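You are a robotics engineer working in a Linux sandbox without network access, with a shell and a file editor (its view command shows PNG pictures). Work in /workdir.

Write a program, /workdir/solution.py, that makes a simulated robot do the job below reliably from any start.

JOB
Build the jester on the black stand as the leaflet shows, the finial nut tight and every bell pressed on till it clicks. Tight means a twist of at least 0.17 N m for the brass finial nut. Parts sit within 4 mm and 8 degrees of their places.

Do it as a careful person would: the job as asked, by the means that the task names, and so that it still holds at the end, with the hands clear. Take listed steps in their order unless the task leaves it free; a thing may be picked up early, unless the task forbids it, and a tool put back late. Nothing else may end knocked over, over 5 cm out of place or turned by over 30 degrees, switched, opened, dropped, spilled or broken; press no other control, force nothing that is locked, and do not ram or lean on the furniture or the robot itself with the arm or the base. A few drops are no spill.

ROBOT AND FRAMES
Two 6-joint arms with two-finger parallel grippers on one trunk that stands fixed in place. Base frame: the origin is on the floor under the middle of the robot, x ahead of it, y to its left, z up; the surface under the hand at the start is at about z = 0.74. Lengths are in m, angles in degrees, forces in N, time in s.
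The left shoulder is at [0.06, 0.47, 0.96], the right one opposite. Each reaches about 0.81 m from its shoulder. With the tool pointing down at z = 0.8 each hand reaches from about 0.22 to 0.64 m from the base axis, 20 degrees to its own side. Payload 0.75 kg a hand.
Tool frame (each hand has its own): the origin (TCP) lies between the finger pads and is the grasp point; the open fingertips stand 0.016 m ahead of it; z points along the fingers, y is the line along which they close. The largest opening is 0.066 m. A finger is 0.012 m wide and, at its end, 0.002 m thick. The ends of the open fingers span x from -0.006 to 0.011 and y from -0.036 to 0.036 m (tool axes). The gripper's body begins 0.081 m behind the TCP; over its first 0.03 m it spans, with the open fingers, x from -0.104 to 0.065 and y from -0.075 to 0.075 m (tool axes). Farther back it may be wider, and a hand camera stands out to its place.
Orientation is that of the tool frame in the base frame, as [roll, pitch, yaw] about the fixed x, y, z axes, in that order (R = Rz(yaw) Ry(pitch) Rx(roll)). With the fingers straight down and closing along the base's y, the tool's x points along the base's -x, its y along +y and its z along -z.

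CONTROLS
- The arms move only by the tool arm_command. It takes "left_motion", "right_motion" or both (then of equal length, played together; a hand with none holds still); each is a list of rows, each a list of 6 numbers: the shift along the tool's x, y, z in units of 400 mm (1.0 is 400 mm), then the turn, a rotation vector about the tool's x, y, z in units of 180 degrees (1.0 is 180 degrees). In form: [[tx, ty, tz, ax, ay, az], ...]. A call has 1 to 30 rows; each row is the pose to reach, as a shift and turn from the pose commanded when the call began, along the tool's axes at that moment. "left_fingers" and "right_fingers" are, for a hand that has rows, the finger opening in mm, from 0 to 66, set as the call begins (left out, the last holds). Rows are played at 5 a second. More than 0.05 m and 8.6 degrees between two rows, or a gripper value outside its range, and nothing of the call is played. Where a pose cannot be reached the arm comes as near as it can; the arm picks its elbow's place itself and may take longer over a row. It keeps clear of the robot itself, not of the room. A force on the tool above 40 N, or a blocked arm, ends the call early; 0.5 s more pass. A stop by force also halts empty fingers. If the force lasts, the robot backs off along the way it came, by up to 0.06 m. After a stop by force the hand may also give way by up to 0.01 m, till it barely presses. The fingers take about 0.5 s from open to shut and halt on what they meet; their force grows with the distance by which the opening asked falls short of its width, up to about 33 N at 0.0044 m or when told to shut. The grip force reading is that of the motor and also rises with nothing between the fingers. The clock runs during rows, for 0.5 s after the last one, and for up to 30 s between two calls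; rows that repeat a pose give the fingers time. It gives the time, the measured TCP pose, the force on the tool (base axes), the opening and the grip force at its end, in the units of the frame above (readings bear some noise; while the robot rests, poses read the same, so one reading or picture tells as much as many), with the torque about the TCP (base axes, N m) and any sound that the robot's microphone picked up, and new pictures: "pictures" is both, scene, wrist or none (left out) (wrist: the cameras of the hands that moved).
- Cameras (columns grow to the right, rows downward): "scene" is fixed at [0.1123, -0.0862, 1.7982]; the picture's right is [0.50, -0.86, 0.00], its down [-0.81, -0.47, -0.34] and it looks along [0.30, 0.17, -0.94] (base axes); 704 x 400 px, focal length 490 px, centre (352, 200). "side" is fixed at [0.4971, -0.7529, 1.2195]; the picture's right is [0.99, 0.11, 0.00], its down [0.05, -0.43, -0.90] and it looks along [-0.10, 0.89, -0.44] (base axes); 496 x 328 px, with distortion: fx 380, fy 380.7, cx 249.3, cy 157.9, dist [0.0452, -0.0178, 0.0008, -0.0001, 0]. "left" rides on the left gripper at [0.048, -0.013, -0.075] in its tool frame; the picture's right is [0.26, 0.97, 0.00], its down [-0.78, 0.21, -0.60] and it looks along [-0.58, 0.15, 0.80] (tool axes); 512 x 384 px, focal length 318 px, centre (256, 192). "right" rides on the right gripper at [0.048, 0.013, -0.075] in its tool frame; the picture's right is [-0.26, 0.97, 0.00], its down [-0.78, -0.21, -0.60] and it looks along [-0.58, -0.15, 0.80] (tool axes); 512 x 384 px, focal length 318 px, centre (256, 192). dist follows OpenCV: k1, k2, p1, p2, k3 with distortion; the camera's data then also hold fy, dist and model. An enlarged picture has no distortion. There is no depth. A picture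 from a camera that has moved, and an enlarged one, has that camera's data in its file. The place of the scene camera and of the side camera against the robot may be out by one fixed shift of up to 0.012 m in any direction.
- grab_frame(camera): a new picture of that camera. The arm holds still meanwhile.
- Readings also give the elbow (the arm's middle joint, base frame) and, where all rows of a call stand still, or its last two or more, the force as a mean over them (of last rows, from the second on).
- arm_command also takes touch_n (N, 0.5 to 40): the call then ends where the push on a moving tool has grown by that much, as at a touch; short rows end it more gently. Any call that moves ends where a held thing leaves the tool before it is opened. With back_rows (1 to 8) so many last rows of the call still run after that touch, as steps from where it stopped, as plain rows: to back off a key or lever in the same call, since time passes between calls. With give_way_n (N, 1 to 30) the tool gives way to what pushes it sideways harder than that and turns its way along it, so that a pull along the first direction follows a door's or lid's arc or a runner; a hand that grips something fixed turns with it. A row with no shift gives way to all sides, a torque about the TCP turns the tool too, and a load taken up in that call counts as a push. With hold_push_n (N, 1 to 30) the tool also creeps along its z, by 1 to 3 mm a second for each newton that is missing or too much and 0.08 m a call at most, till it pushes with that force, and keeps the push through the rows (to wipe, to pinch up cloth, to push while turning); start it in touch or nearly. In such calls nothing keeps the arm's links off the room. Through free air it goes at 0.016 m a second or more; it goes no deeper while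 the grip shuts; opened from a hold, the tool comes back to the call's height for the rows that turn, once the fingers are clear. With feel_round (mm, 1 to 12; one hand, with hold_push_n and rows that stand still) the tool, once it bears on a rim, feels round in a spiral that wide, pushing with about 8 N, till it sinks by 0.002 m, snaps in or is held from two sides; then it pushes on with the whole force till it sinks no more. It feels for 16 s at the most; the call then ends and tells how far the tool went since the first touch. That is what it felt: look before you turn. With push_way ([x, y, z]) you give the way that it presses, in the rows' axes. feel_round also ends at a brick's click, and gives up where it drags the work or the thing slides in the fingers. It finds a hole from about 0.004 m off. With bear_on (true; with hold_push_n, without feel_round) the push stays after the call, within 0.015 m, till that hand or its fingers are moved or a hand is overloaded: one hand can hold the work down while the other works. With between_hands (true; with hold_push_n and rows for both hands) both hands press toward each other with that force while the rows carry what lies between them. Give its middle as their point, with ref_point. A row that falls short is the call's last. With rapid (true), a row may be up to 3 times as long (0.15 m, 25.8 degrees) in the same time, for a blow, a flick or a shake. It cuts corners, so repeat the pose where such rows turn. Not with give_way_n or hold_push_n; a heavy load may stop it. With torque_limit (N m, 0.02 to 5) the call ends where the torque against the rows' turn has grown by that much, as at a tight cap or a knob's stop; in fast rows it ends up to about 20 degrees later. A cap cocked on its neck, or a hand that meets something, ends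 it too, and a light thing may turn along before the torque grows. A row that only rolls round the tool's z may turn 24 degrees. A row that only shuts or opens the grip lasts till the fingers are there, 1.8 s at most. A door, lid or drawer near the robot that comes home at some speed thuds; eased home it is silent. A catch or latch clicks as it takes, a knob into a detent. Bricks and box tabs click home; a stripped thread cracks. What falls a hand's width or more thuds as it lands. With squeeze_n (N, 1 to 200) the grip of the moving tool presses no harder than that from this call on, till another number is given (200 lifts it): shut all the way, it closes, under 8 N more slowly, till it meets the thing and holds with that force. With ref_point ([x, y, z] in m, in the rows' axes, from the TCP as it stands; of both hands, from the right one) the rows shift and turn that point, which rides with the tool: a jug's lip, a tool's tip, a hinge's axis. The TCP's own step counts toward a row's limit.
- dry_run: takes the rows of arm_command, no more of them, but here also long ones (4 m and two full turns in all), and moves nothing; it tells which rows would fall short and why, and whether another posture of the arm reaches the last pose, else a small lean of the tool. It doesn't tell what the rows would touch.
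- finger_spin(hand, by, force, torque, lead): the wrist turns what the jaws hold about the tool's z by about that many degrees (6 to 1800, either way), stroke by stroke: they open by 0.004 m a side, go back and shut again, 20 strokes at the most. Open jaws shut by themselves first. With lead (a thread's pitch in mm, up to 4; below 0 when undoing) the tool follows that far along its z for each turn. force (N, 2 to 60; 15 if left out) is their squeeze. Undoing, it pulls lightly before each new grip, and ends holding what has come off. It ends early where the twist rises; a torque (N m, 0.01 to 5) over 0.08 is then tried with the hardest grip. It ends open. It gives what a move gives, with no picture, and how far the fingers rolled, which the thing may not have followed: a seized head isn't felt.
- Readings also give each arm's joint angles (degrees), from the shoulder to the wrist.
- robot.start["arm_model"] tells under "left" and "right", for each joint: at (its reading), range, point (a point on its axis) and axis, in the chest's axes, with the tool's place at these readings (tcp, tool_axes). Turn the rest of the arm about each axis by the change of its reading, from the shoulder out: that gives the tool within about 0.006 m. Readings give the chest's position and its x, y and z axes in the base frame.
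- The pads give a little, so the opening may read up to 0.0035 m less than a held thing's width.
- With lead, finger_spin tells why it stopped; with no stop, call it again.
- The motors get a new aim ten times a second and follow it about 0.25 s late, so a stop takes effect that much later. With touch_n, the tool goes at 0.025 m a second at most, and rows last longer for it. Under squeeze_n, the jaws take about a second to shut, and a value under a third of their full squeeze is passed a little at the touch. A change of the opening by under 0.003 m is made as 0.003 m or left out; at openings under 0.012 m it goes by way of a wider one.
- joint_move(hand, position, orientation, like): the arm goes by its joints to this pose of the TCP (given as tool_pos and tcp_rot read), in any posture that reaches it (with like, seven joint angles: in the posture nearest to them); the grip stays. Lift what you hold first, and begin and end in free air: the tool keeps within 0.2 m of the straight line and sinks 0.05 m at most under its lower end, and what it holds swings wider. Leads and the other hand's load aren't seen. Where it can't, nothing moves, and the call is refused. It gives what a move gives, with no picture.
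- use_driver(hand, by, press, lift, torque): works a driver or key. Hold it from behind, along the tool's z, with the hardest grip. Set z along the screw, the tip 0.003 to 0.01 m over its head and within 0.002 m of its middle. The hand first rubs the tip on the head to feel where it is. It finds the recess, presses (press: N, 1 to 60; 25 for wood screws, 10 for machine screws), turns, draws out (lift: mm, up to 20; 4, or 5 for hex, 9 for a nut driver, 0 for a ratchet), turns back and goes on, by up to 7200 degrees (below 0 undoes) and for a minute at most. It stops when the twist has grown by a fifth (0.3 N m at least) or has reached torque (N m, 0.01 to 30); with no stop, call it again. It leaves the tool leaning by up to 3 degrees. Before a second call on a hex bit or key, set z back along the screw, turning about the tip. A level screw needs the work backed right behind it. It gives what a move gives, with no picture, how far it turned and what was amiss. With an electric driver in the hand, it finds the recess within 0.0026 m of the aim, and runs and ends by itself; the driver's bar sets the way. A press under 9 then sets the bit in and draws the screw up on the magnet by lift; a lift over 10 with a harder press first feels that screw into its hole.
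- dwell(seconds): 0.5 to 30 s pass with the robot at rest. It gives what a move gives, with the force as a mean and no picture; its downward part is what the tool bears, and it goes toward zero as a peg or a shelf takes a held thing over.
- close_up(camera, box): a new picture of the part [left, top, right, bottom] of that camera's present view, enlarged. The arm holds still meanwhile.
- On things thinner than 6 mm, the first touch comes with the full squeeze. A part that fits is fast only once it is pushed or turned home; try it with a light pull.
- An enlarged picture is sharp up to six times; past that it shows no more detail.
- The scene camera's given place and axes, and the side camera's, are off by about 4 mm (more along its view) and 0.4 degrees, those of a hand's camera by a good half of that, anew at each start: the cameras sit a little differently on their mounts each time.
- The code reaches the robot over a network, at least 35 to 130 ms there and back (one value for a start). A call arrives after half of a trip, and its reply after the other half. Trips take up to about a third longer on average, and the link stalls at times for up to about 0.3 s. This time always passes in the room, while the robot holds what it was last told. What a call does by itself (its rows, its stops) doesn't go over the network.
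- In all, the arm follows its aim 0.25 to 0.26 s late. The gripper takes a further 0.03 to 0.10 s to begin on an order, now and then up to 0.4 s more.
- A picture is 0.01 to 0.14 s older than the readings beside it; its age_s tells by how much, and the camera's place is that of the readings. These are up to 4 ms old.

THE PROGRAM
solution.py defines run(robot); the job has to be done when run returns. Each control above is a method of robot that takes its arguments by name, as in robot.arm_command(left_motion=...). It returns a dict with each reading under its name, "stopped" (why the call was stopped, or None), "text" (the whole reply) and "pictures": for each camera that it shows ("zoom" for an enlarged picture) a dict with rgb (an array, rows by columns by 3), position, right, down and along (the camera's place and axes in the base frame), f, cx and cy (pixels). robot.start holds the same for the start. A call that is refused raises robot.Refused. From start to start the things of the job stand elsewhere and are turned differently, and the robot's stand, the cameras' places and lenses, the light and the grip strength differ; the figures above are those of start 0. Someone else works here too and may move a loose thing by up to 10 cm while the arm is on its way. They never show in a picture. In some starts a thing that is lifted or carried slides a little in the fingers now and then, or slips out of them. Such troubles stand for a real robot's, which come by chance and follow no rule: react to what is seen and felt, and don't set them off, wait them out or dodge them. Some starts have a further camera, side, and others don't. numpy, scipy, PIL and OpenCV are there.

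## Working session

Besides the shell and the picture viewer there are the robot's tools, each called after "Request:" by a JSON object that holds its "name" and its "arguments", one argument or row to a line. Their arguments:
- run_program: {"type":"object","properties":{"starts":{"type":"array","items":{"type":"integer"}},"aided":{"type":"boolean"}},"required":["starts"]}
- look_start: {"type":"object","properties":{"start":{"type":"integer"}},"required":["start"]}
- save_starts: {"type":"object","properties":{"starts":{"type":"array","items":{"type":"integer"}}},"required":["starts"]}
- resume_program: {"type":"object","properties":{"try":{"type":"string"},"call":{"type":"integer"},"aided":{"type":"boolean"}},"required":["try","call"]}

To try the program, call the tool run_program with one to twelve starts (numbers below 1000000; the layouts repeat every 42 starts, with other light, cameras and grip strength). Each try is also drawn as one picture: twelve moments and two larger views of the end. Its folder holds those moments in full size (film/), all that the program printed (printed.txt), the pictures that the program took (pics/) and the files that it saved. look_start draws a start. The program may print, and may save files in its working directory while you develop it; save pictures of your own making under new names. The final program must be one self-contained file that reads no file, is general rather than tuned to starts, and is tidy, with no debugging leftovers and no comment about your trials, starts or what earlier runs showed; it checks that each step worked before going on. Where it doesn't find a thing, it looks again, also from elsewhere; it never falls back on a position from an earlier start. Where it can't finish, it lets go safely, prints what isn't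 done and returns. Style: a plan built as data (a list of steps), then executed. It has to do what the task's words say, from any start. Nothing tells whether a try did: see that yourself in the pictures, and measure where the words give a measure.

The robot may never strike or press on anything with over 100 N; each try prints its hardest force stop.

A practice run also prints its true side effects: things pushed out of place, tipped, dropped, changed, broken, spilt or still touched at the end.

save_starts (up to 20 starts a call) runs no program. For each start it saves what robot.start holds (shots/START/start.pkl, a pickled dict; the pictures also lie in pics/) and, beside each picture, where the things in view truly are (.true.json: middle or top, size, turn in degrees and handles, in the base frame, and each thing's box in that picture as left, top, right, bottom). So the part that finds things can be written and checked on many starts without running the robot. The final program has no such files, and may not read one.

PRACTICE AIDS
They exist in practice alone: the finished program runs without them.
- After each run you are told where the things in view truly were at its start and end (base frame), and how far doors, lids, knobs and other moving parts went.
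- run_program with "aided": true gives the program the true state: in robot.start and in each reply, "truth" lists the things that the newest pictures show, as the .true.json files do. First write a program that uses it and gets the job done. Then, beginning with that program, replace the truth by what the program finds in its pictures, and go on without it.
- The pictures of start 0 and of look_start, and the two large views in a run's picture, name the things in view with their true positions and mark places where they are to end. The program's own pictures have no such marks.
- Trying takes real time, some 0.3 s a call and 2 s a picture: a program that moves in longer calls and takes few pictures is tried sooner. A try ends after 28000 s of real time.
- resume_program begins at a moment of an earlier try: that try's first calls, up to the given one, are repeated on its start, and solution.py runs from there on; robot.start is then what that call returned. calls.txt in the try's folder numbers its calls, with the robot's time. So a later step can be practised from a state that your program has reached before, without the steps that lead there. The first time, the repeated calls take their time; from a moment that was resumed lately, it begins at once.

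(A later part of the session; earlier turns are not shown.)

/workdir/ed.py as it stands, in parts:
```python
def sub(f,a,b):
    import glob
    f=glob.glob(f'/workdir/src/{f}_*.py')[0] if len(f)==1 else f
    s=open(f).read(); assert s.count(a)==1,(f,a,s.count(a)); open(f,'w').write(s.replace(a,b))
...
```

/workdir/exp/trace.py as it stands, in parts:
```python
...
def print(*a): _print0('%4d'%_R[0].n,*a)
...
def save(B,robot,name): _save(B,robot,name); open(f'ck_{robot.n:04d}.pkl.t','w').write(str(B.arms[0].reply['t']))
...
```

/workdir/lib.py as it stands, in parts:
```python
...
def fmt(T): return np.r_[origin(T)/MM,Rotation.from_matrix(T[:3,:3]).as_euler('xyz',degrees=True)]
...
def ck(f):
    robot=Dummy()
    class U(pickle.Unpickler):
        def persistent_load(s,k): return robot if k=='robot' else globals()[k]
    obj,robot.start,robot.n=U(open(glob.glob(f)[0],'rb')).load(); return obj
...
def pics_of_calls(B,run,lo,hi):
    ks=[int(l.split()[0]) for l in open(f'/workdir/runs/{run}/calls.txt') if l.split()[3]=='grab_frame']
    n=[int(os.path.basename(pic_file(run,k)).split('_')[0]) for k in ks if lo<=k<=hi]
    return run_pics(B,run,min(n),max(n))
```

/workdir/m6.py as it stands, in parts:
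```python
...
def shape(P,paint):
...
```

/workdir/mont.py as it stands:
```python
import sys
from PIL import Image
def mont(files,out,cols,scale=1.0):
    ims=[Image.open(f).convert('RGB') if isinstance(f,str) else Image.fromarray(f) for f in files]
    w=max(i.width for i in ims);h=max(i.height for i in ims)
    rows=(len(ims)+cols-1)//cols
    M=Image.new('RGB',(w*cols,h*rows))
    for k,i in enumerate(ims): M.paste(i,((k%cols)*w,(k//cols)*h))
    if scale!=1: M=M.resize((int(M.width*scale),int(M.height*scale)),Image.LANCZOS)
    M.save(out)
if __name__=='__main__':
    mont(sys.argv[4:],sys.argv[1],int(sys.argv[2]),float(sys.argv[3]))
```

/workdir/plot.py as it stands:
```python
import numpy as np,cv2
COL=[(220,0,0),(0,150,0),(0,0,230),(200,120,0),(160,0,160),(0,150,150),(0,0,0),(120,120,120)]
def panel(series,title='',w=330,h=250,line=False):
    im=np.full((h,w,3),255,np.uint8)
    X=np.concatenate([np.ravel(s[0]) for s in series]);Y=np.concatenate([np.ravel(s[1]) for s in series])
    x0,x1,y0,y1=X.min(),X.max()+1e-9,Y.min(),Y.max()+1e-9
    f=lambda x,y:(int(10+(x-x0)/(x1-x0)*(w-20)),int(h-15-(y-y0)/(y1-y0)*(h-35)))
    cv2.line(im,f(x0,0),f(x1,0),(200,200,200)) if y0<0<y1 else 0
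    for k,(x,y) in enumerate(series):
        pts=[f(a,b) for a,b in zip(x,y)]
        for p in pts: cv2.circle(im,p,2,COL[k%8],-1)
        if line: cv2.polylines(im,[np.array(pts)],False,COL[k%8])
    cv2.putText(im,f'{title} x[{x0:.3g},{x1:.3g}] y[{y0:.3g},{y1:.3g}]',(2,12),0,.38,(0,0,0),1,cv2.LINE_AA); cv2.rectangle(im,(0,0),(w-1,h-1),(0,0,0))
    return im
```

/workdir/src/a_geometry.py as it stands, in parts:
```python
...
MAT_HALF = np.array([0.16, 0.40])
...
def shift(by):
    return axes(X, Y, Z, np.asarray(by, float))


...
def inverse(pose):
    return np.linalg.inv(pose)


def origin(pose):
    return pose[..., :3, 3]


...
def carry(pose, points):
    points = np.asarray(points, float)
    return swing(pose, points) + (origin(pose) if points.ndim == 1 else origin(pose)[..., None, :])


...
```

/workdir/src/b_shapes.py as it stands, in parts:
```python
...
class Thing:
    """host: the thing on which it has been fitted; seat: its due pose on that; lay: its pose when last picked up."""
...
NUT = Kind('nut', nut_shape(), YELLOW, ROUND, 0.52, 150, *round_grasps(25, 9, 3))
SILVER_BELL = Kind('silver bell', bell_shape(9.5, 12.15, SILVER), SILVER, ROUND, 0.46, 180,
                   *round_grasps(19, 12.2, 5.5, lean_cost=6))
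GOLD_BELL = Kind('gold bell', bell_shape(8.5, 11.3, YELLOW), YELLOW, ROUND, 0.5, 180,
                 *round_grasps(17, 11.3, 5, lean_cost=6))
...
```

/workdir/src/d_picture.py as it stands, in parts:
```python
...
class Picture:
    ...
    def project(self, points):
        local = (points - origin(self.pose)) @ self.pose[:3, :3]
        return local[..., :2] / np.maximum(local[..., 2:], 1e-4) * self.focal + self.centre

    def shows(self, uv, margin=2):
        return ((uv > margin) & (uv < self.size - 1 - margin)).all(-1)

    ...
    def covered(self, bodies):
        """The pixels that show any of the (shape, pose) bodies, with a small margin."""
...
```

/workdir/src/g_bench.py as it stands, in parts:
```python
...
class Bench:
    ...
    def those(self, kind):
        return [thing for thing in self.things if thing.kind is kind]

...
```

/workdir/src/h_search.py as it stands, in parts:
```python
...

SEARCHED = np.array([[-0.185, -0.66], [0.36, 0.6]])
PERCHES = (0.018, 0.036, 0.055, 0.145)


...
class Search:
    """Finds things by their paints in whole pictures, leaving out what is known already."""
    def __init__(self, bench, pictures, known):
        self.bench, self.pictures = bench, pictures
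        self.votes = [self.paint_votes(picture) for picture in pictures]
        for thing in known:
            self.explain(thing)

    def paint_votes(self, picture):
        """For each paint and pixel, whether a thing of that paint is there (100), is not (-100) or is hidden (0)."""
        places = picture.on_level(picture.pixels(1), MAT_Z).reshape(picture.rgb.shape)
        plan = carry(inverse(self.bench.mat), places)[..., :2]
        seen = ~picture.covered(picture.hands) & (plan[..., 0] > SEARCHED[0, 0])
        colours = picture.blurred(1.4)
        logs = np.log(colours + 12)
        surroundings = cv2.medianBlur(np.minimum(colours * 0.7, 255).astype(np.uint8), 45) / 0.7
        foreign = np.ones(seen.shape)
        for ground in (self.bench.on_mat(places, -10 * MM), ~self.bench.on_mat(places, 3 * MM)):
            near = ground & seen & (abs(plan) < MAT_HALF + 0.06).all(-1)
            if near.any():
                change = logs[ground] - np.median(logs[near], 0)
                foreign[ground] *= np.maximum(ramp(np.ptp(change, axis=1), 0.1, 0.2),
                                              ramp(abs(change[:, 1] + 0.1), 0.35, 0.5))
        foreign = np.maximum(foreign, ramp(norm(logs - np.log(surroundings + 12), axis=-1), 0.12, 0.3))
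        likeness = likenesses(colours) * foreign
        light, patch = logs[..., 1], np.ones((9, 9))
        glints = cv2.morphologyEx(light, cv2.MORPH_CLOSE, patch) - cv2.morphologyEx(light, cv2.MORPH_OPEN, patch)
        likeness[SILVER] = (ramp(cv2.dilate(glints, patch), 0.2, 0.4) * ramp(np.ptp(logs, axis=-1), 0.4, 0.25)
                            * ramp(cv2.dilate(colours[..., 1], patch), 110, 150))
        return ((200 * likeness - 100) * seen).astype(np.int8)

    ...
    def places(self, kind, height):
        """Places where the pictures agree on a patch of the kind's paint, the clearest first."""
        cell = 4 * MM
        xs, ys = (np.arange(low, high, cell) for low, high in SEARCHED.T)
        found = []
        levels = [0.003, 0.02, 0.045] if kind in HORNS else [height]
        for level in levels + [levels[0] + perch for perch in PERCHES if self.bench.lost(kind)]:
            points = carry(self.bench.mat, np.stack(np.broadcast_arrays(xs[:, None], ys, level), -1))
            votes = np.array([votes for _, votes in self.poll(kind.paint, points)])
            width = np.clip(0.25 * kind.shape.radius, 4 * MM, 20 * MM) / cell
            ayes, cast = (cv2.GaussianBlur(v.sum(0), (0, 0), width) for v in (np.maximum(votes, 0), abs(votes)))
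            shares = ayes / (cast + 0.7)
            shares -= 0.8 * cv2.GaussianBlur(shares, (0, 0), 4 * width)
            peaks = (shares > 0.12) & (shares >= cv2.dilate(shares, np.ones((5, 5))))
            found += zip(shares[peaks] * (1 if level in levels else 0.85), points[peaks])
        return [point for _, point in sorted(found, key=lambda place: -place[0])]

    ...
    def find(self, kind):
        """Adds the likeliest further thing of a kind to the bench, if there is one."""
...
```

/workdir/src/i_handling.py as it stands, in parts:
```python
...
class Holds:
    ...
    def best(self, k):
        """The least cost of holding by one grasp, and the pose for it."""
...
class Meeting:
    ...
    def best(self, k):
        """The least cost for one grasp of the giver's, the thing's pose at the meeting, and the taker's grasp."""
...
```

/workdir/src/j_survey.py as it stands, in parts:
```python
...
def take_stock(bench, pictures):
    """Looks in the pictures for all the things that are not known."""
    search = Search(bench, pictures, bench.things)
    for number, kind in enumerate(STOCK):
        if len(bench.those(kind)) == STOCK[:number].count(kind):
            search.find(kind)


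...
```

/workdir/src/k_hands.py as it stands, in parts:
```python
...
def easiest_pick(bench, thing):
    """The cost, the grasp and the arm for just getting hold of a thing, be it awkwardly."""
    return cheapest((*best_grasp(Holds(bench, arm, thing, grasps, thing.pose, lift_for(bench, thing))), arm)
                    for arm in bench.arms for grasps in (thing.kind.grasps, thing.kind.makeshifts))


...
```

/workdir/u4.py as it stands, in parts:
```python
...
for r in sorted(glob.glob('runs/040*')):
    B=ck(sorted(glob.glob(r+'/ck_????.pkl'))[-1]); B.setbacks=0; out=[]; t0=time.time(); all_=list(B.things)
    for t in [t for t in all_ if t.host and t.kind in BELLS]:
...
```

```bash
cd /workdir && cat > q61.py <<'E'
from lib import *
ims=[]
for d in sorted(glob.glob('runs/055*')):
    R=os.path.basename(d)
    f=sorted(glob.glob(d+'/ck_????.pkl'))[0]; B=ck(f); n=int(f[-8:-4])
    ps=pics_of_calls(B,R,5,n)
    print(R,fmt(B.mat),len(ps),MAT_HALF)
    xs=np.arange(-0.10,-0.34,-0.002); ys=np.arange(0.6,-0.66,-0.002)
    P=carry(B.mat,np.stack(np.broadcast_arrays(xs[:,None],ys,-0.009),-1))
    out=np.zeros(P.shape); best=np.full(P.shape[:2],9.)
    for p in ps:
        uv=p.project(P); ok=p.shows(uv,0)&(carry(inverse(p.pose),P)[...,2]>0)
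        c,r=np.moveaxis(np.clip(uv+.5,0,p.size-1).astype(int),-1,0)
        ok&=~p.covered(p.hands)[r,c]
        dist=norm(P-origin(p.pose),axis=-1); m=ok&(dist<best)
        out[m]=p.rgb[r,c][m]; best[m]=dist[m]
    out=np.clip(out,0,255).astype(np.uint8)
    for x in (-0.185,-0.23): out[int((-0.1-x)/.002),::4]=(255,0,0)
    cv2.putText(out,R[9:]+' %.3f'%B.mat[0,3],(5,115),0,.5,(0,255,0))
    ims.append(out)
Image.fromarray(np.hstack([np.vstack(ims[:6]),np.vstack(ims[6:])])).save('v/a.png')
E
python3 q61.py
```

```text
055_start16551 [456.88 104.08 749.     0.     0.    -1.5 ] 16 [0.16 0.4 ]
055_start1656 [438.21   8.35 749.     0.     0.    -1.  ] 16 [0.16 0.4 ]
055_start22030 [506.62 105.75 749.     0.     0.     2.  ] 16 [0.16 0.4 ]
055_start30541 [439.96 108.34 749.     0.     0.    -1.  ] 16 [0.16 0.4 ]
055_start3194 [499.6   87.29 749.     0.     0.    -1.  ] 16 [0.16 0.4 ]
055_start35 [446.05  -4.11 749.     0.     0.     0.5 ] 16 [0.16 0.4 ]
055_start38568 [452.46  88.19 749.     0.     0.    -1.5 ] 16 [0.16 0.4 ]
055_start46395 [444.4   95.77 749.     0.     0.     1.  ] 16 [0.16 0.4 ]
055_start46888 [441.24 187.61 749.     0.     0.     1.5 ] 16 [0.16 0.4 ]
055_start48160 [516.69 152.51 749.     0.     0.     0.5 ] 16 [0.16 0.4 ]
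055_start60103 [446.12 -12.11 749.     0.     0.     0.5 ] 16 [0.16 0.4 ]
055_start68927 [439.21 136.17 749.     0.     0.    -0.5 ] 16 [0.16 0.4 ]
```

View /workdir/v/a.png

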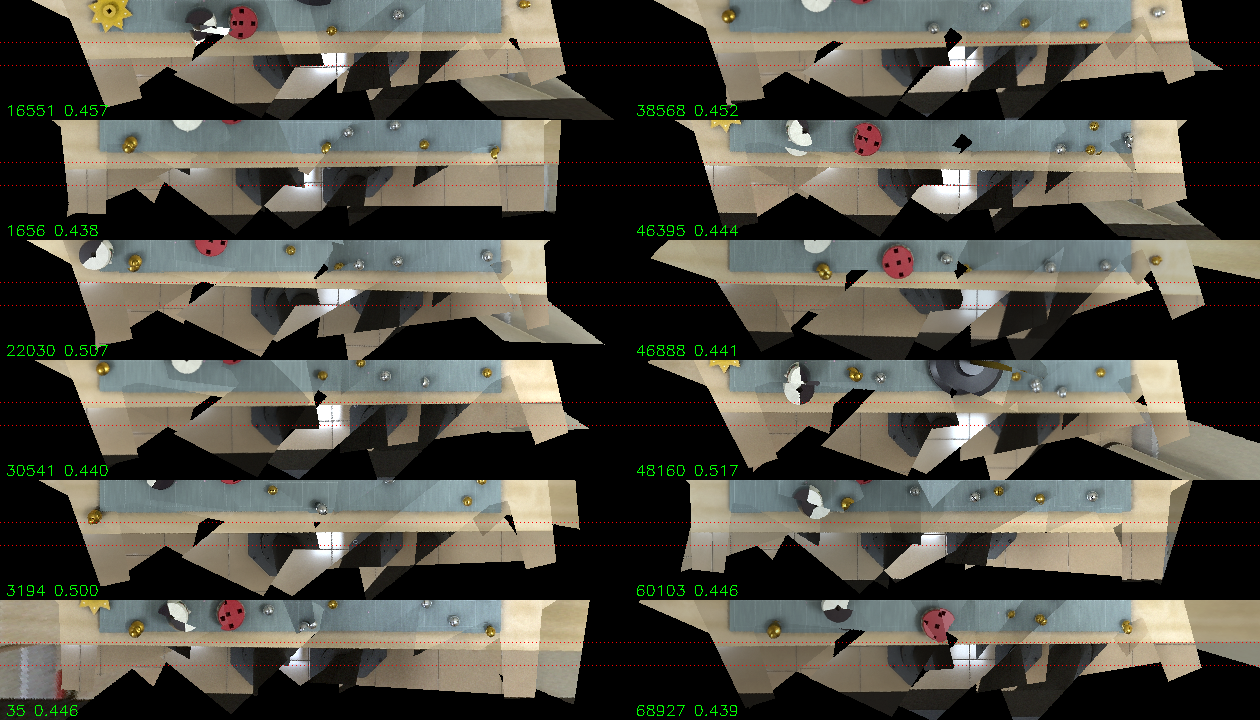

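```bash
cd /workdir && cat ed.py && cp -r src src_055 2>/dev/null; python3 - <<'E'
exec(open('/workdir/ed.py').read())
sub('h',"""SEARCHED = np.array([[-0.185, -0.66], [0.36, 0.6]])
""","""SEARCHED = np.array([[-0.185, -0.66], [0.36, 0.6]])
SEARCHED_AFTER_LOSS = np.array([[-0.229, -0.66], [0.36, 0.6]])
""")
sub('h',"""        self.bench, self.pictures = bench, pictures
        self.votes""","""        self.bench, self.pictures = bench, pictures
        self.area = SEARCHED_AFTER_LOSS if bench.phantoms else SEARCHED
        self.votes""")
sub('h',"(plan[..., 0] > SEARCHED[0, 0])","(plan[..., 0] > self.area[0, 0])")
sub('h',"for low, high in SEARCHED.T)","for low, high in self.area.T)")
E
grep -n "phantoms" src/*.py; cat src/k_hands.py | head -220
```

```text
def sub(f,a,b):
    import glob
    f=glob.glob(f'/workdir/src/{f}_*.py')[0] if len(f)==1 else f
    s=open(f).read(); assert s.count(a)==1,(f,a,s.count(a)); open(f,'w').write(s.replace(a,b))
def cut(f,a,b,new):
    import glob
    f=glob.glob(f'/workdir/src/{f}_*.py')[0] if len(f)==1 else f
    s=open(f).read(); i=s.index(a); j=s.index(b,i) if b else len(s); open(f,'w').write(s[:i]+new+s[j:])
src/g_bench.py:81:        self.things, self.phantoms = [], []
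src/g_bench.py:105:        return [thing for thing in self.phantoms if thing.kind is kind]
src/g_bench.py:112:        self.phantoms.append(thing)
src/h_search.py:56:        self.area = SEARCHED_AFTER_LOSS if bench.phantoms else SEARCHED
src/h_search.py:86:        strays = {RED, GREEN, *(phantom.kind.paint for phantom in self.bench.phantoms)} - {thing.kind.paint, SILVER}


# ---------------------------------------------------------------- taking, passing and setting down

PINCH = FINGERTIP - 4 * MM * Z
EXACT = 0.05 * MM


def glance_at(bench, arm, thing, least):
    """The pose of a thing before the fingers, if so much of it shows where it is supposed."""
    kind = thing.kind
    picture = bench.shoot(arm, thing.middle, kind.shape.radius + 8 * MM)
    metres, degrees = (1.5 * MM, 2.5) if bench.other(arm).held else ([1.5 * MM, 1.5 * MM, 0.3 * MM], [0.7, 0.7, 1.5])
    seen = bench.refit(thing, free(metres, degrees, about=thing.middle - origin(thing.pose)), [picture])
    if seen.share < least * kind.clarity:
        raise Setback('the %s has moved' % kind.name)
    return seen.pose


def reach_for(bench, arm, thing, grasp):
    """Brings the fingers to a thing, looking on the way whether it is still there; returns its pose."""
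    bench.make_way_for(arm)
    arm.fingers(grasp.opening)
    bench.travel(arm, arm.chain.joints(backed(thing.pose @ grasp.frame, STAND_OFF)))
    bench.sight_grid(arm)
    pose = glance_at(bench, arm, thing, 0.33 if bench.setbacks else 0.45)
    tool = pose @ grasp.frame
    arm.glide(backed(tool, 0.03))
    arm.settle(backed(tool, 0.02), tool[:3, 2], within=0.6 * MM)
    glance_at(bench, arm, thing, 0.25 / (1 + bench.setbacks))
    arm.glide(tool, 3 * MM)
    if norm(carry(arm.pose, FINGERTIP) - carry(tool, FINGERTIP)) > 4 * MM:
        raise Setback('the fingers do not get round the %s' % thing.kind.name)
    return pose


def close_on(bench, arm, thing, grasp, squeeze=200):
    pose = reach_for(bench, arm, thing, grasp)
    arm.fingers(0, 7, squeeze_n=squeeze)
    if arm.width < 0.8 * grasp.width - 3 * MM:
        raise Setback('the fingers missed the %s' % thing.kind.name)
    grip = inverse(arm.pose) @ pose
    arm.held, arm.grip = thing, shift(-carry(grip @ grasp.frame, PINCH)[1] * Y) @ grip


def slit_poses(arm, picture):
    """For places along the fingers, the pose of the held bell that lays the slits in its top on dark lines."""
    bell, pose = arm.held.kind, arm.pose @ arm.grip
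    centre, radius = carry(pose, bell.shape.middle), bell.grasps.width[0] / 2
    sight = origin(picture.pose) - centre
    pixels = MM * picture.focal / norm(sight)
    light = np.log(cv2.GaussianBlur(picture.rgb.mean(2), (0, 0), 0.15 * pixels) + 8)
    disc = cv2.getStructuringElement(cv2.MORPH_ELLIPSE, (2 * int(0.9 * pixels) + 1,) * 2)
    lines = cv2.GaussianBlur(ramp(cv2.morphologyEx(light, cv2.MORPH_BLACKHAT, disc), 0.15, 0.6), (0, 0), 0.25 * pixels)
    pitch, roll, yaw = lattice(range(-150, 151, 5), range(-24, 25, 6), range(-42, 43, 6)).T * DEG
    turns = turn(arm.pose[:3, 1], pitch) @ turn(arm.pose[:3, 0], roll) @ frame(rotvec_of(pose)) @ turn(Z, yaw)
    spokes = swing(turns, swing(tool_axes(*lattice(range(0, 360, 90), range(4, 56, 7)).T * DEG), -Z))
    facing = ramp(spokes @ unit(sight), 0.2, 0.5)
    for middle in centre + np.outer(np.r_[0:-13:-1.5, 1.5, 3] * MM, arm.pose[:3, 2]):
        marks = dot(sample(lines, picture.project(middle + radius * spokes)) - 0.2, facing) + np.cos(pitch) - roll ** 2
        yield shift(middle) @ turns[marks.argmax()] @ shift(-bell.shape.middle)


def slipped_poses(arm):
    """The held thing's supposed pose, and those after the turns and slides that it may make between the fingers."""
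    wide = arm.held.kind.lean > 90
    turns = lattice([0, -20, 20], [0, -20, 20, -40, 40], [0, -22, 22]) if wide else np.outer([0, -12, 12], Y)
    slides = shift(np.outer(np.arange(6, 31, 6) * MM, -Z))
    return np.r_[arm.pose @ frame(turns * DEG, PINCH) @ shift(-PINCH), slides @ arm.pose] @ arm.grip


def fit_grip(bench, arm, pictures):
    """Finds out from pictures how the held thing sits in the fingers."""
    thing, kind = arm.held, arm.held.kind
    if arm.is_empty:
        raise Setback('the %s has left the fingers' % kind.name)
    poses = list(slit_poses(arm, pictures[0])) if kind in BELLS else slipped_poses(arm)
    freedom = free([MM, 0.4 * MM, MM], [2, 3, 2], arm.pose, swing(arm.pose, PINCH - origin(arm.grip)))
    seen = bench.refit(thing, freedom, pictures, poses[:1], SLIT_BELLS.get(kind))
    if kind in BELLS or seen.share < 0.9 * kind.clarity:
        other = bench.refit(thing, freedom * (1 if kind in BELLS else 3), pictures, poses, SLIT_BELLS.get(kind))
        seen = seen.or_else(other, 1.25)
    if seen.share < 0.45 * kind.clarity:
        raise Setback('the %s is not made out in the fingers' % kind.name)
    thing.pose, arm.grip = seen.pose, inverse(arm.pose) @ seen.pose


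def check_grip(bench, arm):
    """Looks at the held thing; returns the picture."""
    picture = bench.shoot(arm, arm.held.middle, min(arm.held.kind.shape.radius + 12 * MM, 0.055))
    picture.slack = EXACT
    fit_grip(bench, arm, [picture])
    return picture


def draw_out(bench, arm, rack):
    """Draws a horn upright out of the loose rack; where that comes along, it goes back and tries at a slight lean."""
    horn, start = arm.held, arm.pose

    def look():
        check_grip(bench, arm)
        seen = bench.refit(rack, free(2.5 * MM, 1.5, about=tenon - origin(rack.pose)), [bench.shoot(arm)])
        return carry(seen.pose @ inverse(rack.pose), tenon)[2] if seen.share > 0.4 * RACK.clarity else np.nan

    def go(height):
        arm.glide(frame(lean, tenon + height * Z) @ upright @ inverse(arm.grip), 2 * MM)

    tenon = carry(horn.pose, -TENON / 2 * MM * Z)
    rest, leans = look(), itertools.cycle(np.r_[[0 * Z], np.c_[ring_of(2.5 * DEG, 4), [0] * 4]])
    tenon = carry(horn.pose, -TENON / 2 * MM * Z)
    upright = turn(Z, azimuth(horn.pose[:3, 0])) @ shift(TENON / 2 * MM * Z)
    lean, drawn = next(leans), 0.
    for _ in range(10):
        go(drawn + 8 * MM)
        if look() > rest + 3 * MM:
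            lean = next(leans)
            go(max(drawn - 2 * MM, 0))
        drawn = horn.pose[2, 3] - tenon[2] - TENON / 2 * MM
        if drawn > (TENON + 2) * MM:
            return follow_rack(bench, rack, [bench.shoot(arm)])
    arm.glide(start, 2 * MM)
    let_go(arm)
    raise Setback('the %s sticks in the rack' % horn.kind.name)


def lift_off(bench, arm):
    """Takes the held thing straight up till it is free."""
    thing, end = arm.held, shift(lift_for(bench, arm.held) * Z) @ arm.pose
    for rack in bench.those(RACK) * (thing.kind in HORNS):
        if (abs(carry(inverse(rack.pose) @ thing.pose, -TENON * MM * Z)) < [0.015, 0.1, 0.02]).all():
            draw_out(bench, arm, rack)
    arm.glide(end)


def pick_up(bench, arm, thing, grasp, squeeze=200):
    thing.lay = thing.pose
    close_on(bench, arm, thing, grasp, squeeze)
    lift_off(bench, arm)
    arm.fingers(0, 2, squeeze_n=200)
    check_grip(bench, arm)
    if (carry(arm.grip @ grasp.frame, PINCH) - PINCH)[2] > 10 * MM:
        arm.slide(carry((thing.lay - thing.pose) @ grasp.frame, PINCH) * Z, 2 * MM)
        let_go(arm)
        raise Setback('the %s slides out of the fingers' % thing.kind.name)


def lift_for(bench, thing):
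    """How far a thing has to go straight up to be free."""
    post = carry(bench.those(STAND)[0].pose, POST_TOP * MM * Z) - origin(thing.pose)
    return max(LIFT, post[2] + 0.015) if norm(post[:2]) < 10 * MM else LIFT


def let_go(arm):
    arm.held = None
    arm.fingers(arm.width + 10 * MM)
    arm.glide(backed(arm.pose, STAND_OFF), 4 * MM)


def set_down(bench, arm, puts=None):
    """Sets the held thing down where it will be easy to take again, for these puts if any are given."""
    thing = arm.held
    for poses in resting_poses(bench, arm, [arm, puts.arm] if puts and thing.kind not in HORNS else bench.arms):
        holds = Holds(bench, arm, thing, present_grasp(arm), poses, LIFT)
        if holds.best(0)[0] < np.inf:
            holds.strains += puts.handiness(bench, thing, poses)[:, None] if puts else 0
            pose = holds.best(0)[1]
            tool = pose @ inverse(arm.grip)
            with contextlib.suppress(NoWay):
                bench.make_way_for(arm)
                bench.travel(arm, arm.chain.joints(shift(LIFT * Z) @ tool))
                arm.settle(shift(8 * MM * Z) @ tool, -Z, within=1.5 * MM)
                arm.glide(shift(-1.5 * MM * Z) @ tool, 2 * MM)
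                return let_go(arm)
    raise Setback('there is no way to set the %s down' % thing.kind.name)


def hand_over(bench, giver, puts):
    thing, taker = giver.held, puts.arm
    cost, pose, grasp = Meeting(bench, thing, present_grasp(giver), puts).best(0)
    if cost == np.inf:
        raise Setback('the %s cannot be passed on as it is held' % thing.kind.name)
    bench.travel(giver, giver.chain.joints(pose @ inverse(giver.grip)))
    check_grip(bench, giver)
    close_on(bench, taker, thing, grasp)
    let_go(giver)
    check_grip(bench, taker)
    bench.park(giver)


def easiest_pick(bench, thing):
    """The cost, the grasp and the arm for just getting hold of a thing, be it awkwardly."""
    return cheapest((*best_grasp(Holds(bench, arm, thing, grasps, thing.pose, lift_for(bench, thing))), arm)
                    for arm in bench.arms for grasps in (thing.kind.grasps, thing.kind.makeshifts))


def relay(bench, thing, puts=None):
    """Moves a thing to a handier place on the mat."""
    cost, grasp, arm = easiest_pick(bench, thing)
    if cost == np.inf:
        raise Setback('neither hand can get hold of the %s' % thing.kind.name)
    pick_up(bench, arm, thing, grasp, 12)
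    set_down(bench, arm, puts)


def clear_neighbours(bench, thing):
    """Sees how the horns next to a thing lie, and moves those away that are much easier to take."""
    skin = cKDTree(carry(thing.pose, thing.kind.shape.skin))
    near = [other for other in bench.things if other.kind in HORNS and other is not thing and not other.host
            and skin.query(carry(other.pose, other.kind.shape.skin))[0].min() < 0.015]
    for other in near:
        inspect(bench, other)
    for other in near:
        if easiest_pick(bench, other)[0] + 3 < easiest_pick(bench, thing)[0]:
            relay(bench, other)
            inspect(bench, thing)


def free_ways(bench, rack):
    """Shifts to all sides that take the rack over the free mat."""
    skin = carry(rack.pose, RACK.shape.skin)
```

```bash
cd /workdir && cat src/i_handling.py; cat src/n_plan.py
```

```text
# ---------------------------------------------------------------- choosing grasps

LIFT = 0.03
STAND_OFF = 0.045
LEAST_ROOM = 0.6 * MM
DETOUR = 5.


def backed(pose, distance):
    return pose @ shift(-np.multiply.outer(distance, Z))


def spins(count):
    return turn(Z, np.arange(count) * 2 * np.pi / count)


def present_grasp(arm):
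    width = np.array([arm.width + 2 * MM])
    return Grasps(inverse(arm.grip)[None], width, np.minimum(width + 7 * MM, FULLY_OPEN), np.zeros(1))


def rough_strain(arm, tools, grace=0.):
    """The strain of a stack of tool poses, quickly reckoned; infinite where the palm would be in the table."""
    strains = np.full(tools.shape[:-2], np.inf)
    lowest = (tools[..., 2, :3] @ PALM.quads[:, 0].T).min(-1) + tools[..., 2, 3]
    wrists = origin(tools) - arm.chain.hand * tools[..., :3, 2] - arm.chain.shoulder
    possible = (lowest > TABLE_Z + 6 * MM) & (norm(wrists, axis=-1) < arm.chain.upper + arm.chain.fore + 0.03)
    if possible.any():
        strains[possible] = strain(arm.chain.joints(tools[possible], rounds=1), grace)
    return strains


class Holds:
    """How well an arm can hold a thing by each of some grasps, at any of some poses and lifted from there.
    The fingers had better close along the slant of a push: across it, the thing pivots between them."""

    def __init__(self, bench, arm, thing, grasps, poses, rise, slant=0 * Z):
        last_resort = grasps is thing.kind.makeshifts and bench.setbacks > 1
        self.arm, self.rise, self.room = arm, rise, Room(bench, arm, bench.bodies(thing), last_resort)
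        self.grasps, self.poses = grasps, np.reshape(poses, (-1, 4, 4))
        tools = self.poses[:, None] @ grasps.frame
        self.grace = GRACE * (grasps is not thing.kind.grasps)
        self.strains = sum(rough_strain(arm, at, self.grace) / 2 for at in (tools, shift(rise * Z) @ tools))
        self.strains += bench.whims(len(grasps.cost)) + 50 * norm(np.cross(tools[..., :3, 1], slant), axis=-1) ** 2
        for side in FINGERS:
            n, k = np.nonzero(self.strains < np.inf)
            fingers = tools[n, k] @ shift(side * grasps.opening[k, None] / 2 * Y)
            touching = self.room.room_for(carry(fingers, thinned(FINGERS[side].points, 8 * MM))) < LEAST_ROOM
            self.strains[n[touching], k[touching]] = np.inf
        self.costs = self.strains.min(0)
        self.cramps = {}

    def cramp(self, tool, grasp):
        """The cost of the nearness of other things to the hand; infinite if it would touch them."""
        lifts = shift(np.linspace(0, self.rise, int(self.rise / 0.015) + 2)[:, None] * Z) @ tool
        q = self.arm.chain.joints(np.r_[backed(tool, np.array([0, 0.01, 0.025, STAND_OFF])), lifts])
        room = self.room.clearance(q[:4], grasp.opening).min() if leeway(q).min() > -self.grace else 0
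        if room > LEAST_ROOM:
            room = min(room, self.room.clearance(q[4:], grasp.width).min())
        return 0.2 + (3.5 * MM / room) ** 1.7 if room > LEAST_ROOM else np.inf

    def handiness(self, bench, thing, poses):
        """For each pose in which the thing might lie, about what it costs to bring it here from there."""
        totals = self.grasps.cost + self.costs
        some = np.argsort(totals)[:1500:1 + len(totals) // 1000]
        picks = Holds(bench, self.arm, thing, self.grasps[some], poses, LIFT)
        return np.minimum((picks.strains + totals[some]).min(1), 15 + 3 * bench.dice.random(len(poses)))

    def best(self, k):
        """The least cost of holding by one grasp, and the pose for it."""
        best = np.inf, None
        for n in np.argsort(self.strains[:, k]):
            if self.strains[n, k] + 0.2 >= best[0]:
                break
            tool = self.poses[n] @ self.grasps.frame[k]
            key = tuple(np.round(tool.ravel(), 4))
            if key not in self.cramps:
                self.cramps[key] = self.cramp(tool, self.grasps[k])
            best = cheapest([best, (self.strains[n, k] + self.cramps[key], self.poses[n])])
        return best


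def best_grasp(*holds, patience=300):
    """The cost of the grasp that suits all the holds best, and that grasp."""
    least = holds[0].grasps.cost + sum(hold.costs for hold in holds)
    best = np.inf, None
    for k in np.argsort(least)[:patience]:
        cost = least[k]
        if cost + 0.3 >= best[0]:
            break
        for hold in holds:
            cost = cost + hold.best(k)[0] - hold.costs[k] if cost < best[0] else np.inf
        best = cheapest([best, (cost, holds[0].grasps[k])])
    return best


def open_place(room, y):
    """A point over the bench, low and near the robot, with space for both hands round it."""
    places = lattice(np.arange(0.3, 0.46, 0.03), [y], MAT_Z + np.arange(0.1, 0.3, 0.02))
    return places[np.argmin(places @ [1.5, 0, 1] - 3 * np.minimum(room.tree.query(places)[0], 0.11))]


class Meeting:
    """How well a thing held by each of some grasps can be passed in the air to the hand that is to seat it."""

    def __init__(self, bench, thing, grasps, puts):
        self.bench, self.thing, self.grasps, self.puts = bench, thing, grasps, puts
        self.taker, self.giver = puts.arm, bench.other(puts.arm)
        self.grace, self.margin = (GRACE, 3 * MM) if self.giver.held else (0, 6 * MM)
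        places = [open_place(puts.room, y) for y in (-0.08, 0, 0.08)]
        turns = attitudes(thing.kind, 90) @ shift(-thing.kind.shape.middle)
        self.poses = (shift(places)[:, None] @ turns).reshape(-1, 4, 4)
        self.takes = []
        for k in np.argsort(puts.grasps.cost + puts.costs)[np.unique(np.geomspace(1, 600, 70).astype(int)) - 1]:
            take, cost = puts.grasps[k], puts.best(k)[0]
            if cost < np.inf:
                self.takes.append((cost + take.cost + rough_strain(self.taker, self.poses @ take.frame), take))
        self.costs = np.full(len(grasps.cost), min((costs.min() for costs, _ in self.takes), default=np.inf) + 2)

    def best(self, k):
        """The least cost for one grasp of the giver's, the thing's pose at the meeting, and the taker's grasp."""
        given = self.grasps.frame[k]
        hand, strains = cKDTree(carry(given, HAND)), rough_strain(self.giver, self.poses @ given, self.grace)
        options = []
        for costs, take in self.takes:
            if norm(carry(given, FINGERTIP) - carry(take.frame, FINGERTIP)) > 9 * MM + self.margin:
                apart = hand.query(carry(take.frame, HAND), distance_upper_bound=0.02)[0].min()
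                if apart > self.margin:
                    totals = costs + strains + 8 * MM / apart
                    options += [(totals[n], self.poses[n], take) for n in np.argsort(totals)[:4] if totals[n] < np.inf]
        for cost, pose, take in sorted(options, key=lambda option: option[0])[:12]:
            giving = self.giver.chain.joints(backed(pose @ given, np.array([0, STAND_OFF])))
            taking = self.taker.chain.joints(backed(pose @ take.frame, np.array([0, STAND_OFF])))
            others, offering = self.bench.bodies(self.thing), self.giver.bodies(giving[0])[2:]
            wide = 4 * self.margin
            if (min(leeway(giving).min(), leeway(taking).min()) > -self.grace
                    and self.puts.room.room_for(carry(pose, self.thing.kind.shape.skin)) > wide
                    and Room(self.bench, self.giver, others).clearance(giving, 0.03).min() > wide
                    and Room(self.bench, self.taker, others + offering).clearance(taking, 0.03).min() > wide):
                return cost, pose, take
        return np.inf, None, None


def steady_attitudes(arm):
    """Sets of attitudes in which the held thing may be let go: a horn lying flat, others ever less upright."""
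    if arm.held.kind in HORNS:
        return [turn(X, np.array([90, -90]) * DEG)]
    tilts = range(0, 109, 18) if arm.held.kind.lean > 90 else [0]
    return [turn(unit(arm.grip[1, :3] * [1, 1, 0]), np.unique([-tilt, tilt]) * DEG) for tilt in tilts]


def unsteady_attitudes(thing):
    """Sets of attitudes from which a thing will tip over: a horn ever steeper, and at last just as it is held."""
    pitches = [np.array([[90 - slope], [90 + slope]]) * DEG for slope in (8, 25, 50)] * (thing.kind in HORNS)
    return [np.concatenate(turn(Y, pitch) @ spins(8)) for pitch in pitches] + [[frame(rotvec_of(thing.pose))]]


def free_spots(bench, holder, arms, reach):
    """Spots on the mat, within that reach of the holder, with room for its thing; the handiest for the arms first."""
    spots = carry(bench.mat, lattice(np.arange(-0.15, 0.151, 0.015), np.arange(-0.39, 0.391, 0.015), [0]))
    spots, radius = spots[norm(spots - holder.chain.shoulder, axis=1) < reach], holder.held.kind.shape.radius
    taken = cKDTree(np.concatenate([carry(pose, other.skin)[:, :2] for other, pose in bench.bodies(holder.held)]))
    room = np.clip((taken.query(spots[:, :2])[0] - radius) * bench.on_mat(spots, 0.025 + radius / 2), 1e-6, 0.08)
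    costs = 0.05 / room + sum((norm(spots - arm.chain.shoulder, axis=1) / 0.6) ** 6 for arm in arms)
    while True:
        spot = spots[costs.argmin()]
        costs[norm(spots - spot, axis=1) < 0.05] += 1
        yield spot


def resting_poses(bench, holder, arms):
    """Sets of poses for setting a held thing down, the best first: handy for the arms, or else near the holder."""
    thing, shape = holder.held, holder.held.kind.shape
    safe = steady_attitudes(holder) + [[frame(rotvec_of(thing.lay))]]
    manners = [([0, 3], safe)] * 2 + [([0, 6, 15, 25], safe + unsteady_attitudes(thing))] * 3
    for spots in (free_spots(bench, holder, arms, 0.7), free_spots(bench, holder, [holder], 0.58)):
        for (lifts, families), spot in zip(manners, spots):
            for family, lift in itertools.product(families, lifts):
                turns = np.concatenate([spins(ROUND) @ attitude for attitude in family])
                low = (turns[:, 2, :3] @ shape.skin.T).min(-1) - lift * MM
                yield shift(spot - swing(turns, shape.middle) * [1, 1, 0] - low[:, None] * Z) @ turns


# ---------------------------------------------------------------- the plan

@dataclass
class Place:
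    """A seat for a kind of thing in its host's frame; entry: the height over it at which the two first meet."""
    kind: Kind
    host: Kind
    seat: np.ndarray
    entry: float
    fasten: object = slide_home

    @property
    def tip(self):
        """The point of the thing that meets its host first."""
        return -TENON * MM * Z * (self.kind in HORNS)

    @property
    def mouth(self):
        """The point of the host that the tip meets."""
        return carry(self.seat, self.tip + self.entry * Z)

    @property
    def rise(self):
        return self.entry + 0.018

    @property
    def turns(self):
        return self.seat @ spins(max(self.kind.symmetry, STAND.symmetry * (self.host is STAND)))

    @property
    def slant(self):
        """The sideways share of the push on a bell, which keeps its host from tipping."""
        return -unit(self.mouth)[2] * unit(self.mouth) * [1, 1, 0] * (self.kind in BELLS)

    def holds(self, bench, arm, thing, grasps, host):
        return Holds(bench, arm, thing, grasps, host.pose @ self.turns, self.rise, swing(host.pose, self.slant))


@dataclass
class Step:
    words: str
    action: object
    places: list


def on_post(kind, height):
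    return [Place(kind, STAND, shift(height * MM * Z), (POST_TOP - height) * MM)]


def loose(bench, kind, place):
    """A loose thing of a kind: the one that is at the place already, or else the handiest."""
    if bench.misses(kind):
        look_for(bench, kind)
    return min((thing for thing in bench.those(kind) if not thing.host), key=lambda thing: (
        norm(origin(thing.pose) - place) > 0.015,
        thing.tries + norm(thing.middle - bench.nearest_arm(thing.middle).chain.shoulder)))


def measure_stand(bench):
    """Finds out how the square post is turned."""
    stand = loose(bench, STAND, origin(bench.mat))
    try:
        sight_host(bench, bench.nearest_arm(stand.middle), stand, 0.14 * Z)
    except Setback:
        bench.forget(stand)
        raise


def clear_space(bench, place, stand):
    """Moves aside the small things that the ruff would cover, unless that proves too hard."""
    def is_covered(thing):
        skin = carry(inverse(stand.pose) @ thing.pose, thing.kind.shape.skin)
        return thing.kind.lean > 90 and norm(skin[:, :2], axis=1).min() < place.kind.shape.radius + 8 * MM

    for thing in list(filter(is_covered, bench.things)) * (bench.setbacks < 4):
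        inspect(bench, thing)
        if is_covered(thing):
            relay(bench, thing)


def is_filled(bench, place, host):
    """Whether a place has its thing. One that was lost over it may be home, or stuck there and to be taken again."""
    thing = Thing(place.kind, host.pose @ place.seat, host, place.seat)
    if any(other.host and norm(other.middle - thing.middle) < 0.015 for other in bench.those(place.kind)):
        return True
    losses = sum(norm(origin(phantom.pose - thing.pose)[:2]) < 0.04 for phantom in bench.lost(place.kind))
    if not losses or not bench.misses(place.kind):
        return False
    arm = bench.nearest_arm(thing.middle)
    bench.things.append(thing)
    try:
        sight_host(bench, arm, host, place.mouth)
        near, home = sight_seat(bench, arm, thing, host, place.seat)
    finally:
        bench.things.remove(thing)
    fast = home and place.kind not in BELLS
    if home or near and losses < 3:
        bench.things.append(Thing(place.kind, thing.pose, host if fast else None, place.seat))
    return fast


def fit_one(bench, place, host):
    """Fetches one thing, fastens it in its place and makes sure that it is there."""
    if is_filled(bench, place, host):
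        return
    thing = loose(bench, place.kind, origin(host.pose @ place.seat))
    thing.tries += 1
    arm = fetch(bench, thing, place, host)
    guide = Guide(bench, arm, place, host)
    guide.line_up()
    try:
        place.fasten(guide)
    finally:
        if thing.kind in BELLS and bench.clicked:
            arm.held, thing.host, thing.pose = None, host, guide.seat
    arm.ease()
    let_go(arm)
    if not thing.host and not all(sight_seat(bench, arm, thing, host, place.seat)):
        raise Setback('the %s is not in its place' % thing.kind.name)
    thing.host, thing.seat = host, place.seat


def read_face(bench, place, head):
    """Sees which way the face looks, as the horns' colours go by that."""
    arm = bench.nearest_arm(head.middle)
    if bench.setbacks:
        find_stand(bench, arm)
    else:
        follow_face(bench, arm, head)


def put_back(bench, place, rack):
    """Slides the rack to where it stood, if it has been slid away."""
    def is_away():
        return rack.lay is not None and norm(origin(rack.lay - rack.pose)) > 0.02

    if is_away():
        slide_rack(bench, rack, origin(rack.lay - rack.pose))
    if is_away():
        raise Setback('the rack is not back in its place')


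PLAN = [
    Step('clear the space round the stand', clear_space, on_post(RUFF, 38)),
    Step('put the ruff on the post', fit_one, on_post(RUFF, 38)),
    Step('press the silver bells on the ruff', fit_one,
         [Place(SILVER_BELL, RUFF, shift(at * MM), PIN_LENGTH * MM, click_on) for at in RUFF_PINS]),
    Step('put the frill on the post', fit_one, on_post(FRILL, 54)),
    Step('put the head on the post', fit_one, on_post(HEAD, 67)),
    Step('put the crown on the post', fit_one, on_post(CROWN, 123)),
    Step('set the nut on the thread', fit_one, [Place(NUT, CROWN, shift(28 * MM * Z), 5 * MM, set_on_thread)]),
    Step('screw the nut tight', screw_tight, [Place(NUT, CROWN, shift(22 * MM * Z), 6 * MM)]),
    Step('see which way the face looks', read_face, [Place(CROWN, HEAD, shift(56 * MM * Z), 0)]),
    Step('stand the horns in the crown', fit_one,
         [Place(kind, CROWN, spin @ shift(CROWN_HOLE * MM), TENON * MM) for kind, spin in zip(HORNS * 2, spins(4))]),
    Step('press the gold bells on the horns', fit_one,
         [Place(GOLD_BELL, horn, shift(HORN_PIN * MM), PIN_LENGTH * MM, click_on) for horn in HORNS]),
    Step('leave the rack where it stood', put_back, [Place(RACK, RACK, np.eye(4), 0)]),
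]


def free_hands(bench):
    """After a setback: backs off, and sets down what is still held."""
    for arm in sorted(bench.arms, key=lambda arm: bool(arm.held)):
        arm.fingers(0 if arm.held else None)
        if arm.held and arm.is_empty:
            bench.forget(arm.held)
            arm.held = None
        if arm.held:
            if Room(bench, arm).clearance(arm.q, arm.width, True) < 0.025:
                lift_off(bench, arm)
            with contextlib.suppress(Setback):
                check_grip(bench, arm)
            set_down(bench, arm)
        elif Room(bench, arm).clearance(arm.q, arm.width) < 0.012:
            let_go(arm)
        arm.take_aim()


def stand_back(bench):
    free_hands(bench)
    for arm in bench.arms:
        bench.park(arm)


def persist(bench, action, *arguments, tries=12):
    """Does something, starting afresh with free hands after each setback; tells whether it got done."""
    for bench.setbacks in range(tries):
        try:
            if bench.setbacks:
                free_hands(bench)
            action(bench, *arguments)
            return True
        except (Setback, bench.robot.Refused) as setback:
            print('Setback:', setback)
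    return False


def carry_out(bench, step):
    """Fills a step's places, the farthest first, as the nearer things would be in the way."""
    shoulder = bench.nearest_arm(bench.those(STAND)[0].middle).chain.shoulder
    jobs = [(place, host) for place in step.places for host in bench.those(place.host)]
    jobs.sort(key=lambda job: -norm(origin(job[1].pose @ job[0].seat) - shoulder))
    return all(persist(bench, step.action, *job) for job in jobs)


def run(robot):
    bench, to_do = Bench(robot), list(PLAN)
    if persist(bench, survey, tries=2) and persist(bench, measure_stand):
        while to_do and carry_out(bench, to_do[0]):
            print('Done:', to_do.pop(0).words)
    persist(bench, stand_back, tries=3)
    for step in to_do:
        print('Not done:', step.words)
```

```bash
cd /workdir && cat > q62.py <<'E'
from lib import *
R='055_start48160'
B=ck(f'/workdir/runs/{R}/ck_0743s.pkl'); print(fmt(B.mat),[ (t.kind.name,fmt(t.pose)) for t in B.phantoms])
L=[l.split() for l in open(f'/workdir/runs/{R}/calls.txt')]; ks=[int(l[0]) for l in L if l[3]=='grab_frame' and 609<=int(l[0])<=920]
print(ks)
ps=pics_of_calls(B,R,613,920); print(len(ps))
for a,b in ((0,4),(4,16),(16,37),(37,49),(51,63),(63,84)):
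    n=len(B.things); take_stock(B,ps[a:b])
    print(a,b,[(t.kind.name,fmt(t.pose),t.middle*1000) for t in B.things[n:]])
    for t in B.things[n:]:
        c,g,arm=easiest_pick(B,t); print('  pick',c,arm.side)
    del B.things[n:]
E
python3 q62.py; grep -n "^ *\(5[7-9][0-9]\|6[0-9][0-9]\) " runs/055_start48160/log.txt | cut -c1-200 | head -40
```

```text
[516.69 152.51 749.     0.     0.     0.5 ] [('nut', array([404.36, 302.07, 897.65,  -0.13,   0.37, -59.31]))]
[617, 620, 623, 626, 632, 635, 639, 642, 647, 650, 654, 657, 660, 664, 667, 670, 675, 678, 682, 685, 688, 691, 695, 698, 701, 706, 709, 713, 716, 720, 723, 726, 730, 733, 737, 740, 743, 752, 755, 759, 762, 767, 770, 774, 777, 780, 784, 787, 790, 794, 798, 809, 812, 816, 819, 824, 827, 831, 834, 837, 841, 844, 847, 852, 855, 859, 862, 865, 868, 872, 875, 878, 883, 886, 890, 893, 897, 900, 903, 907, 910, 914, 917, 920]
84
0 4 [('nut', array([307.33, 333.44, 752.87,  -5.19,  88.48, -54.75]), array([316.02, 323.25, 753.23]))]
  pick 1.8707297253849144 left
4 16 [('nut', array([306.99, 333.54, 752.19,   0.76,  89.3 , -49.03]), array([315.64, 323.31, 752.36]))]
  pick 2.339731381265816 left
16 37 [('nut', array([ 307.09,  333.55,  752.4 , -117.27,   89.89, -167.38]), array([315.69, 323.27, 752.39]))]
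  pick 2.2542945335787232 left
37 49 [('nut', array([307.07, 333.5 , 752.35,  60.51,  89.12,  11.44]), array([315.85, 323.38, 752.45]))]
  pick 2.856741660283138 left
51 63 [('nut', array([307.31, 333.64, 753.03,  24.94,  89.8 , -25.22]), array([315.89, 323.35, 753.07]))]
  pick 2.914621936369132 left
63 84 [('nut', array([307.18, 333.45, 752.61, -13.94,  89.76, -64.01]), array([315.79, 323.18, 752.66]))]
  pick 2.3547082034630837 left
207: 574    follow_host stand 0.56 [0.1 -0.2 0.0 0.0 0.0 0.0] #102
208: 574    sight_seat crown 0.58 [0.4 -0.1 0.0 0.1 -0.0 0.1] #103
209: 575 CHECKPOINT 575 crown
210: 575 Done: put the crown on the post
211: 575 FIT nut t 1046 real 898
212: 583    inspect nut 0.46 [391.4 304.7 762.7] moved 0.2 tilt 0 #104
213: 591    follow_host crown 0.46 [-0.0 -0.4 -0.5 -0.1 0.1 -0.1] #105
214: 591    sight_host crown 0.59 [-0.1 0.1 0.1 -0.0 -0.0 -0.0] #106
215: 591    sight_host crown 0.59 [-0.0 0.1 0.1 -0.0 0.0 -0.0] #107
216: 591   take left nut cost 0.0 w 25/35 lean 7 tilt 0 [0.2 0.1 7.6]
217: 596    glance_at nut 0.38 [0.0 -0.1 -0.0 -0.1 -0.2 0.2] #108
218: 603    glance_at nut 0.43 [-0.1 -0.2 0.0 -0.1 -0.1 0.1] #109
219: 605    shut w 24.1 [-0.6 0.0 -0.1]
220: 608    grip1 0.53 [0.2 -0.3 0.0 0.0 0.3 -0.3] w 24.1 #110
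221: 609    >> 609 stopped in row 5 (left hand): the held thing left the tool; the commanded pose is now the measured one
222: 609 Setback: the left arm was stopped: stopped in row 5 (left hand): the held thing left the tool; the commanded pose is now the measured one
223: 609 CHECKPOINT 609 setback
224: 609   free_hands
225: 613 FIT nut t 1108 real 946
226: 613   look_for
```

```bash
cd /workdir && cat > q63.py <<'E'
from lib import *
import copy
def trial(B,ps,label):
    for area in (SEARCHED,np.array([[-0.229, -0.66], [0.36, 0.6]])):
        globals()['SEARCHED_AFTER_LOSS']=area
        out=[]
        for kind in (SILVER_BELL,GOLD_BELL,NUT):
            B.phantoms.append(Thing(kind,shift([.4,.2,.95])))
            n=len(B.things); Search(B,ps,B.things).find(kind)
            out+= [(t.kind.name,np.round(carry(inverse(B.mat),t.middle)*1000).astype(int).tolist()) for t in B.things[n:]]
            del B.things[n:]; B.phantoms.pop()
        print(label,area[0,0],out,flush=True)
for d in sorted(glob.glob('runs/055*'))[int(sys.argv[1])::2]:
    R=os.path.basename(d)
    f=sorted(glob.glob(d+'/ck_????.pkl'))[0]; B=ck(f); n=int(f[-8:-4])
    trial(B,pics_of_calls(B,R,5,n)[:12],R)
E
(timeout 550 python3 q63.py 0 > o0.txt 2>&1 &) ; timeout 550 python3 q63.py 1 > o1.txt 2>&1; sleep 10; cat o0.txt o1.txt
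```

```text
055_start16551 -0.185 [('silver bell', [-211, -82, 7]), ('gold bell', [226, -98, 43]), ('nut', [243, -113, 23])]
055_start16551 -0.229 [('silver bell', [-211, -82, 7]), ('gold bell', [226, -98, 43]), ('nut', [243, -113, 23])]
055_start22030 -0.185 [('silver bell', [-204, -81, 4]), ('gold bell', [-17, -54, 49])]
055_start22030 -0.229 [('silver bell', [-204, -81, 4]), ('gold bell', [-17, -54, 49])]
055_start1656 -0.185 [('silver bell', [-212, -20, 37]), ('gold bell', [152, 18, 8]), ('nut', [14, -17, 64])]
055_start1656 -0.229 [('silver bell', [-212, -20, 37]), ('gold bell', [152, 18, 8]), ('nut', [14, -17, 64])]
055_start30541 -0.185 [('silver bell', [-194, -67, 5]), ('gold bell', [129, -78, 9])]
```

```bash
cd /workdir && cat > q64.py <<'E'
from lib import *
for d in sorted(glob.glob('runs/055*'))[int(sys.argv[1])::2]:
    R=os.path.basename(d)
    f=sorted(glob.glob(d+'/ck_????.pkl'))[0]; B=ck(f); n=int(f[-8:-4]); ps=pics_of_calls(B,R,5,n)[:12]
    res=[]
    for kind in (SILVER_BELL,GOLD_BELL):
        bell=B.those(kind)[-1]; B.things.remove(bell); B.phantoms.append(Thing(kind,shift([.4,.2,.95])))
        heart=kind.shape.skin[kind.shape.paints[kind.shape.skin_faces] == kind.paint].mean(0)
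        for area in (SEARCHED,np.array([[-0.229, -0.66], [0.36, 0.6]])):
            SEARCHED_AFTER_LOSS=area
            tried=[]
            for p in Search(B,ps,B.things).places(kind,heart[2]):
                if all(norm(p-o)>.015 for o in tried): tried.append(p)
            res.append([i for i,p in enumerate(tried) if norm(p-bell.middle)<.012][:1])
        B.things.append(bell); B.phantoms.pop()
    print(R,res,flush=True)
E
(OMP_NUM_THREADS=1 timeout 560 python3 q64.py 0 > o0.txt 2>&1 &) ; OMP_NUM_THREADS=1 timeout 560 python3 q64.py 1 > o1.txt 2>&1; sleep 10; cat o0.txt o1.txt
```

```text
055_start16551 [[0], [0], [0], [0]]
055_start22030 [[0], [0], [0], [0]]
055_start3194 [[0], [0], [0], [0]]
055_start38568 [[1], [1], [0], [0]]
055_start46888 [[0], [0], [0], [0]]
055_start60103 [[4], [4], [0], [0]]
055_start1656 [[0], [0], [0], [0]]
055_start30541 [[0], [0], [0], [0]]
055_start35 [[2], [2], [0], [0]]
055_start46395 [[1], [1], [0], [0]]
055_start48160 [[11], [11], [0], [0]]
055_start68927 [[0], [0], [0], [0]]
```

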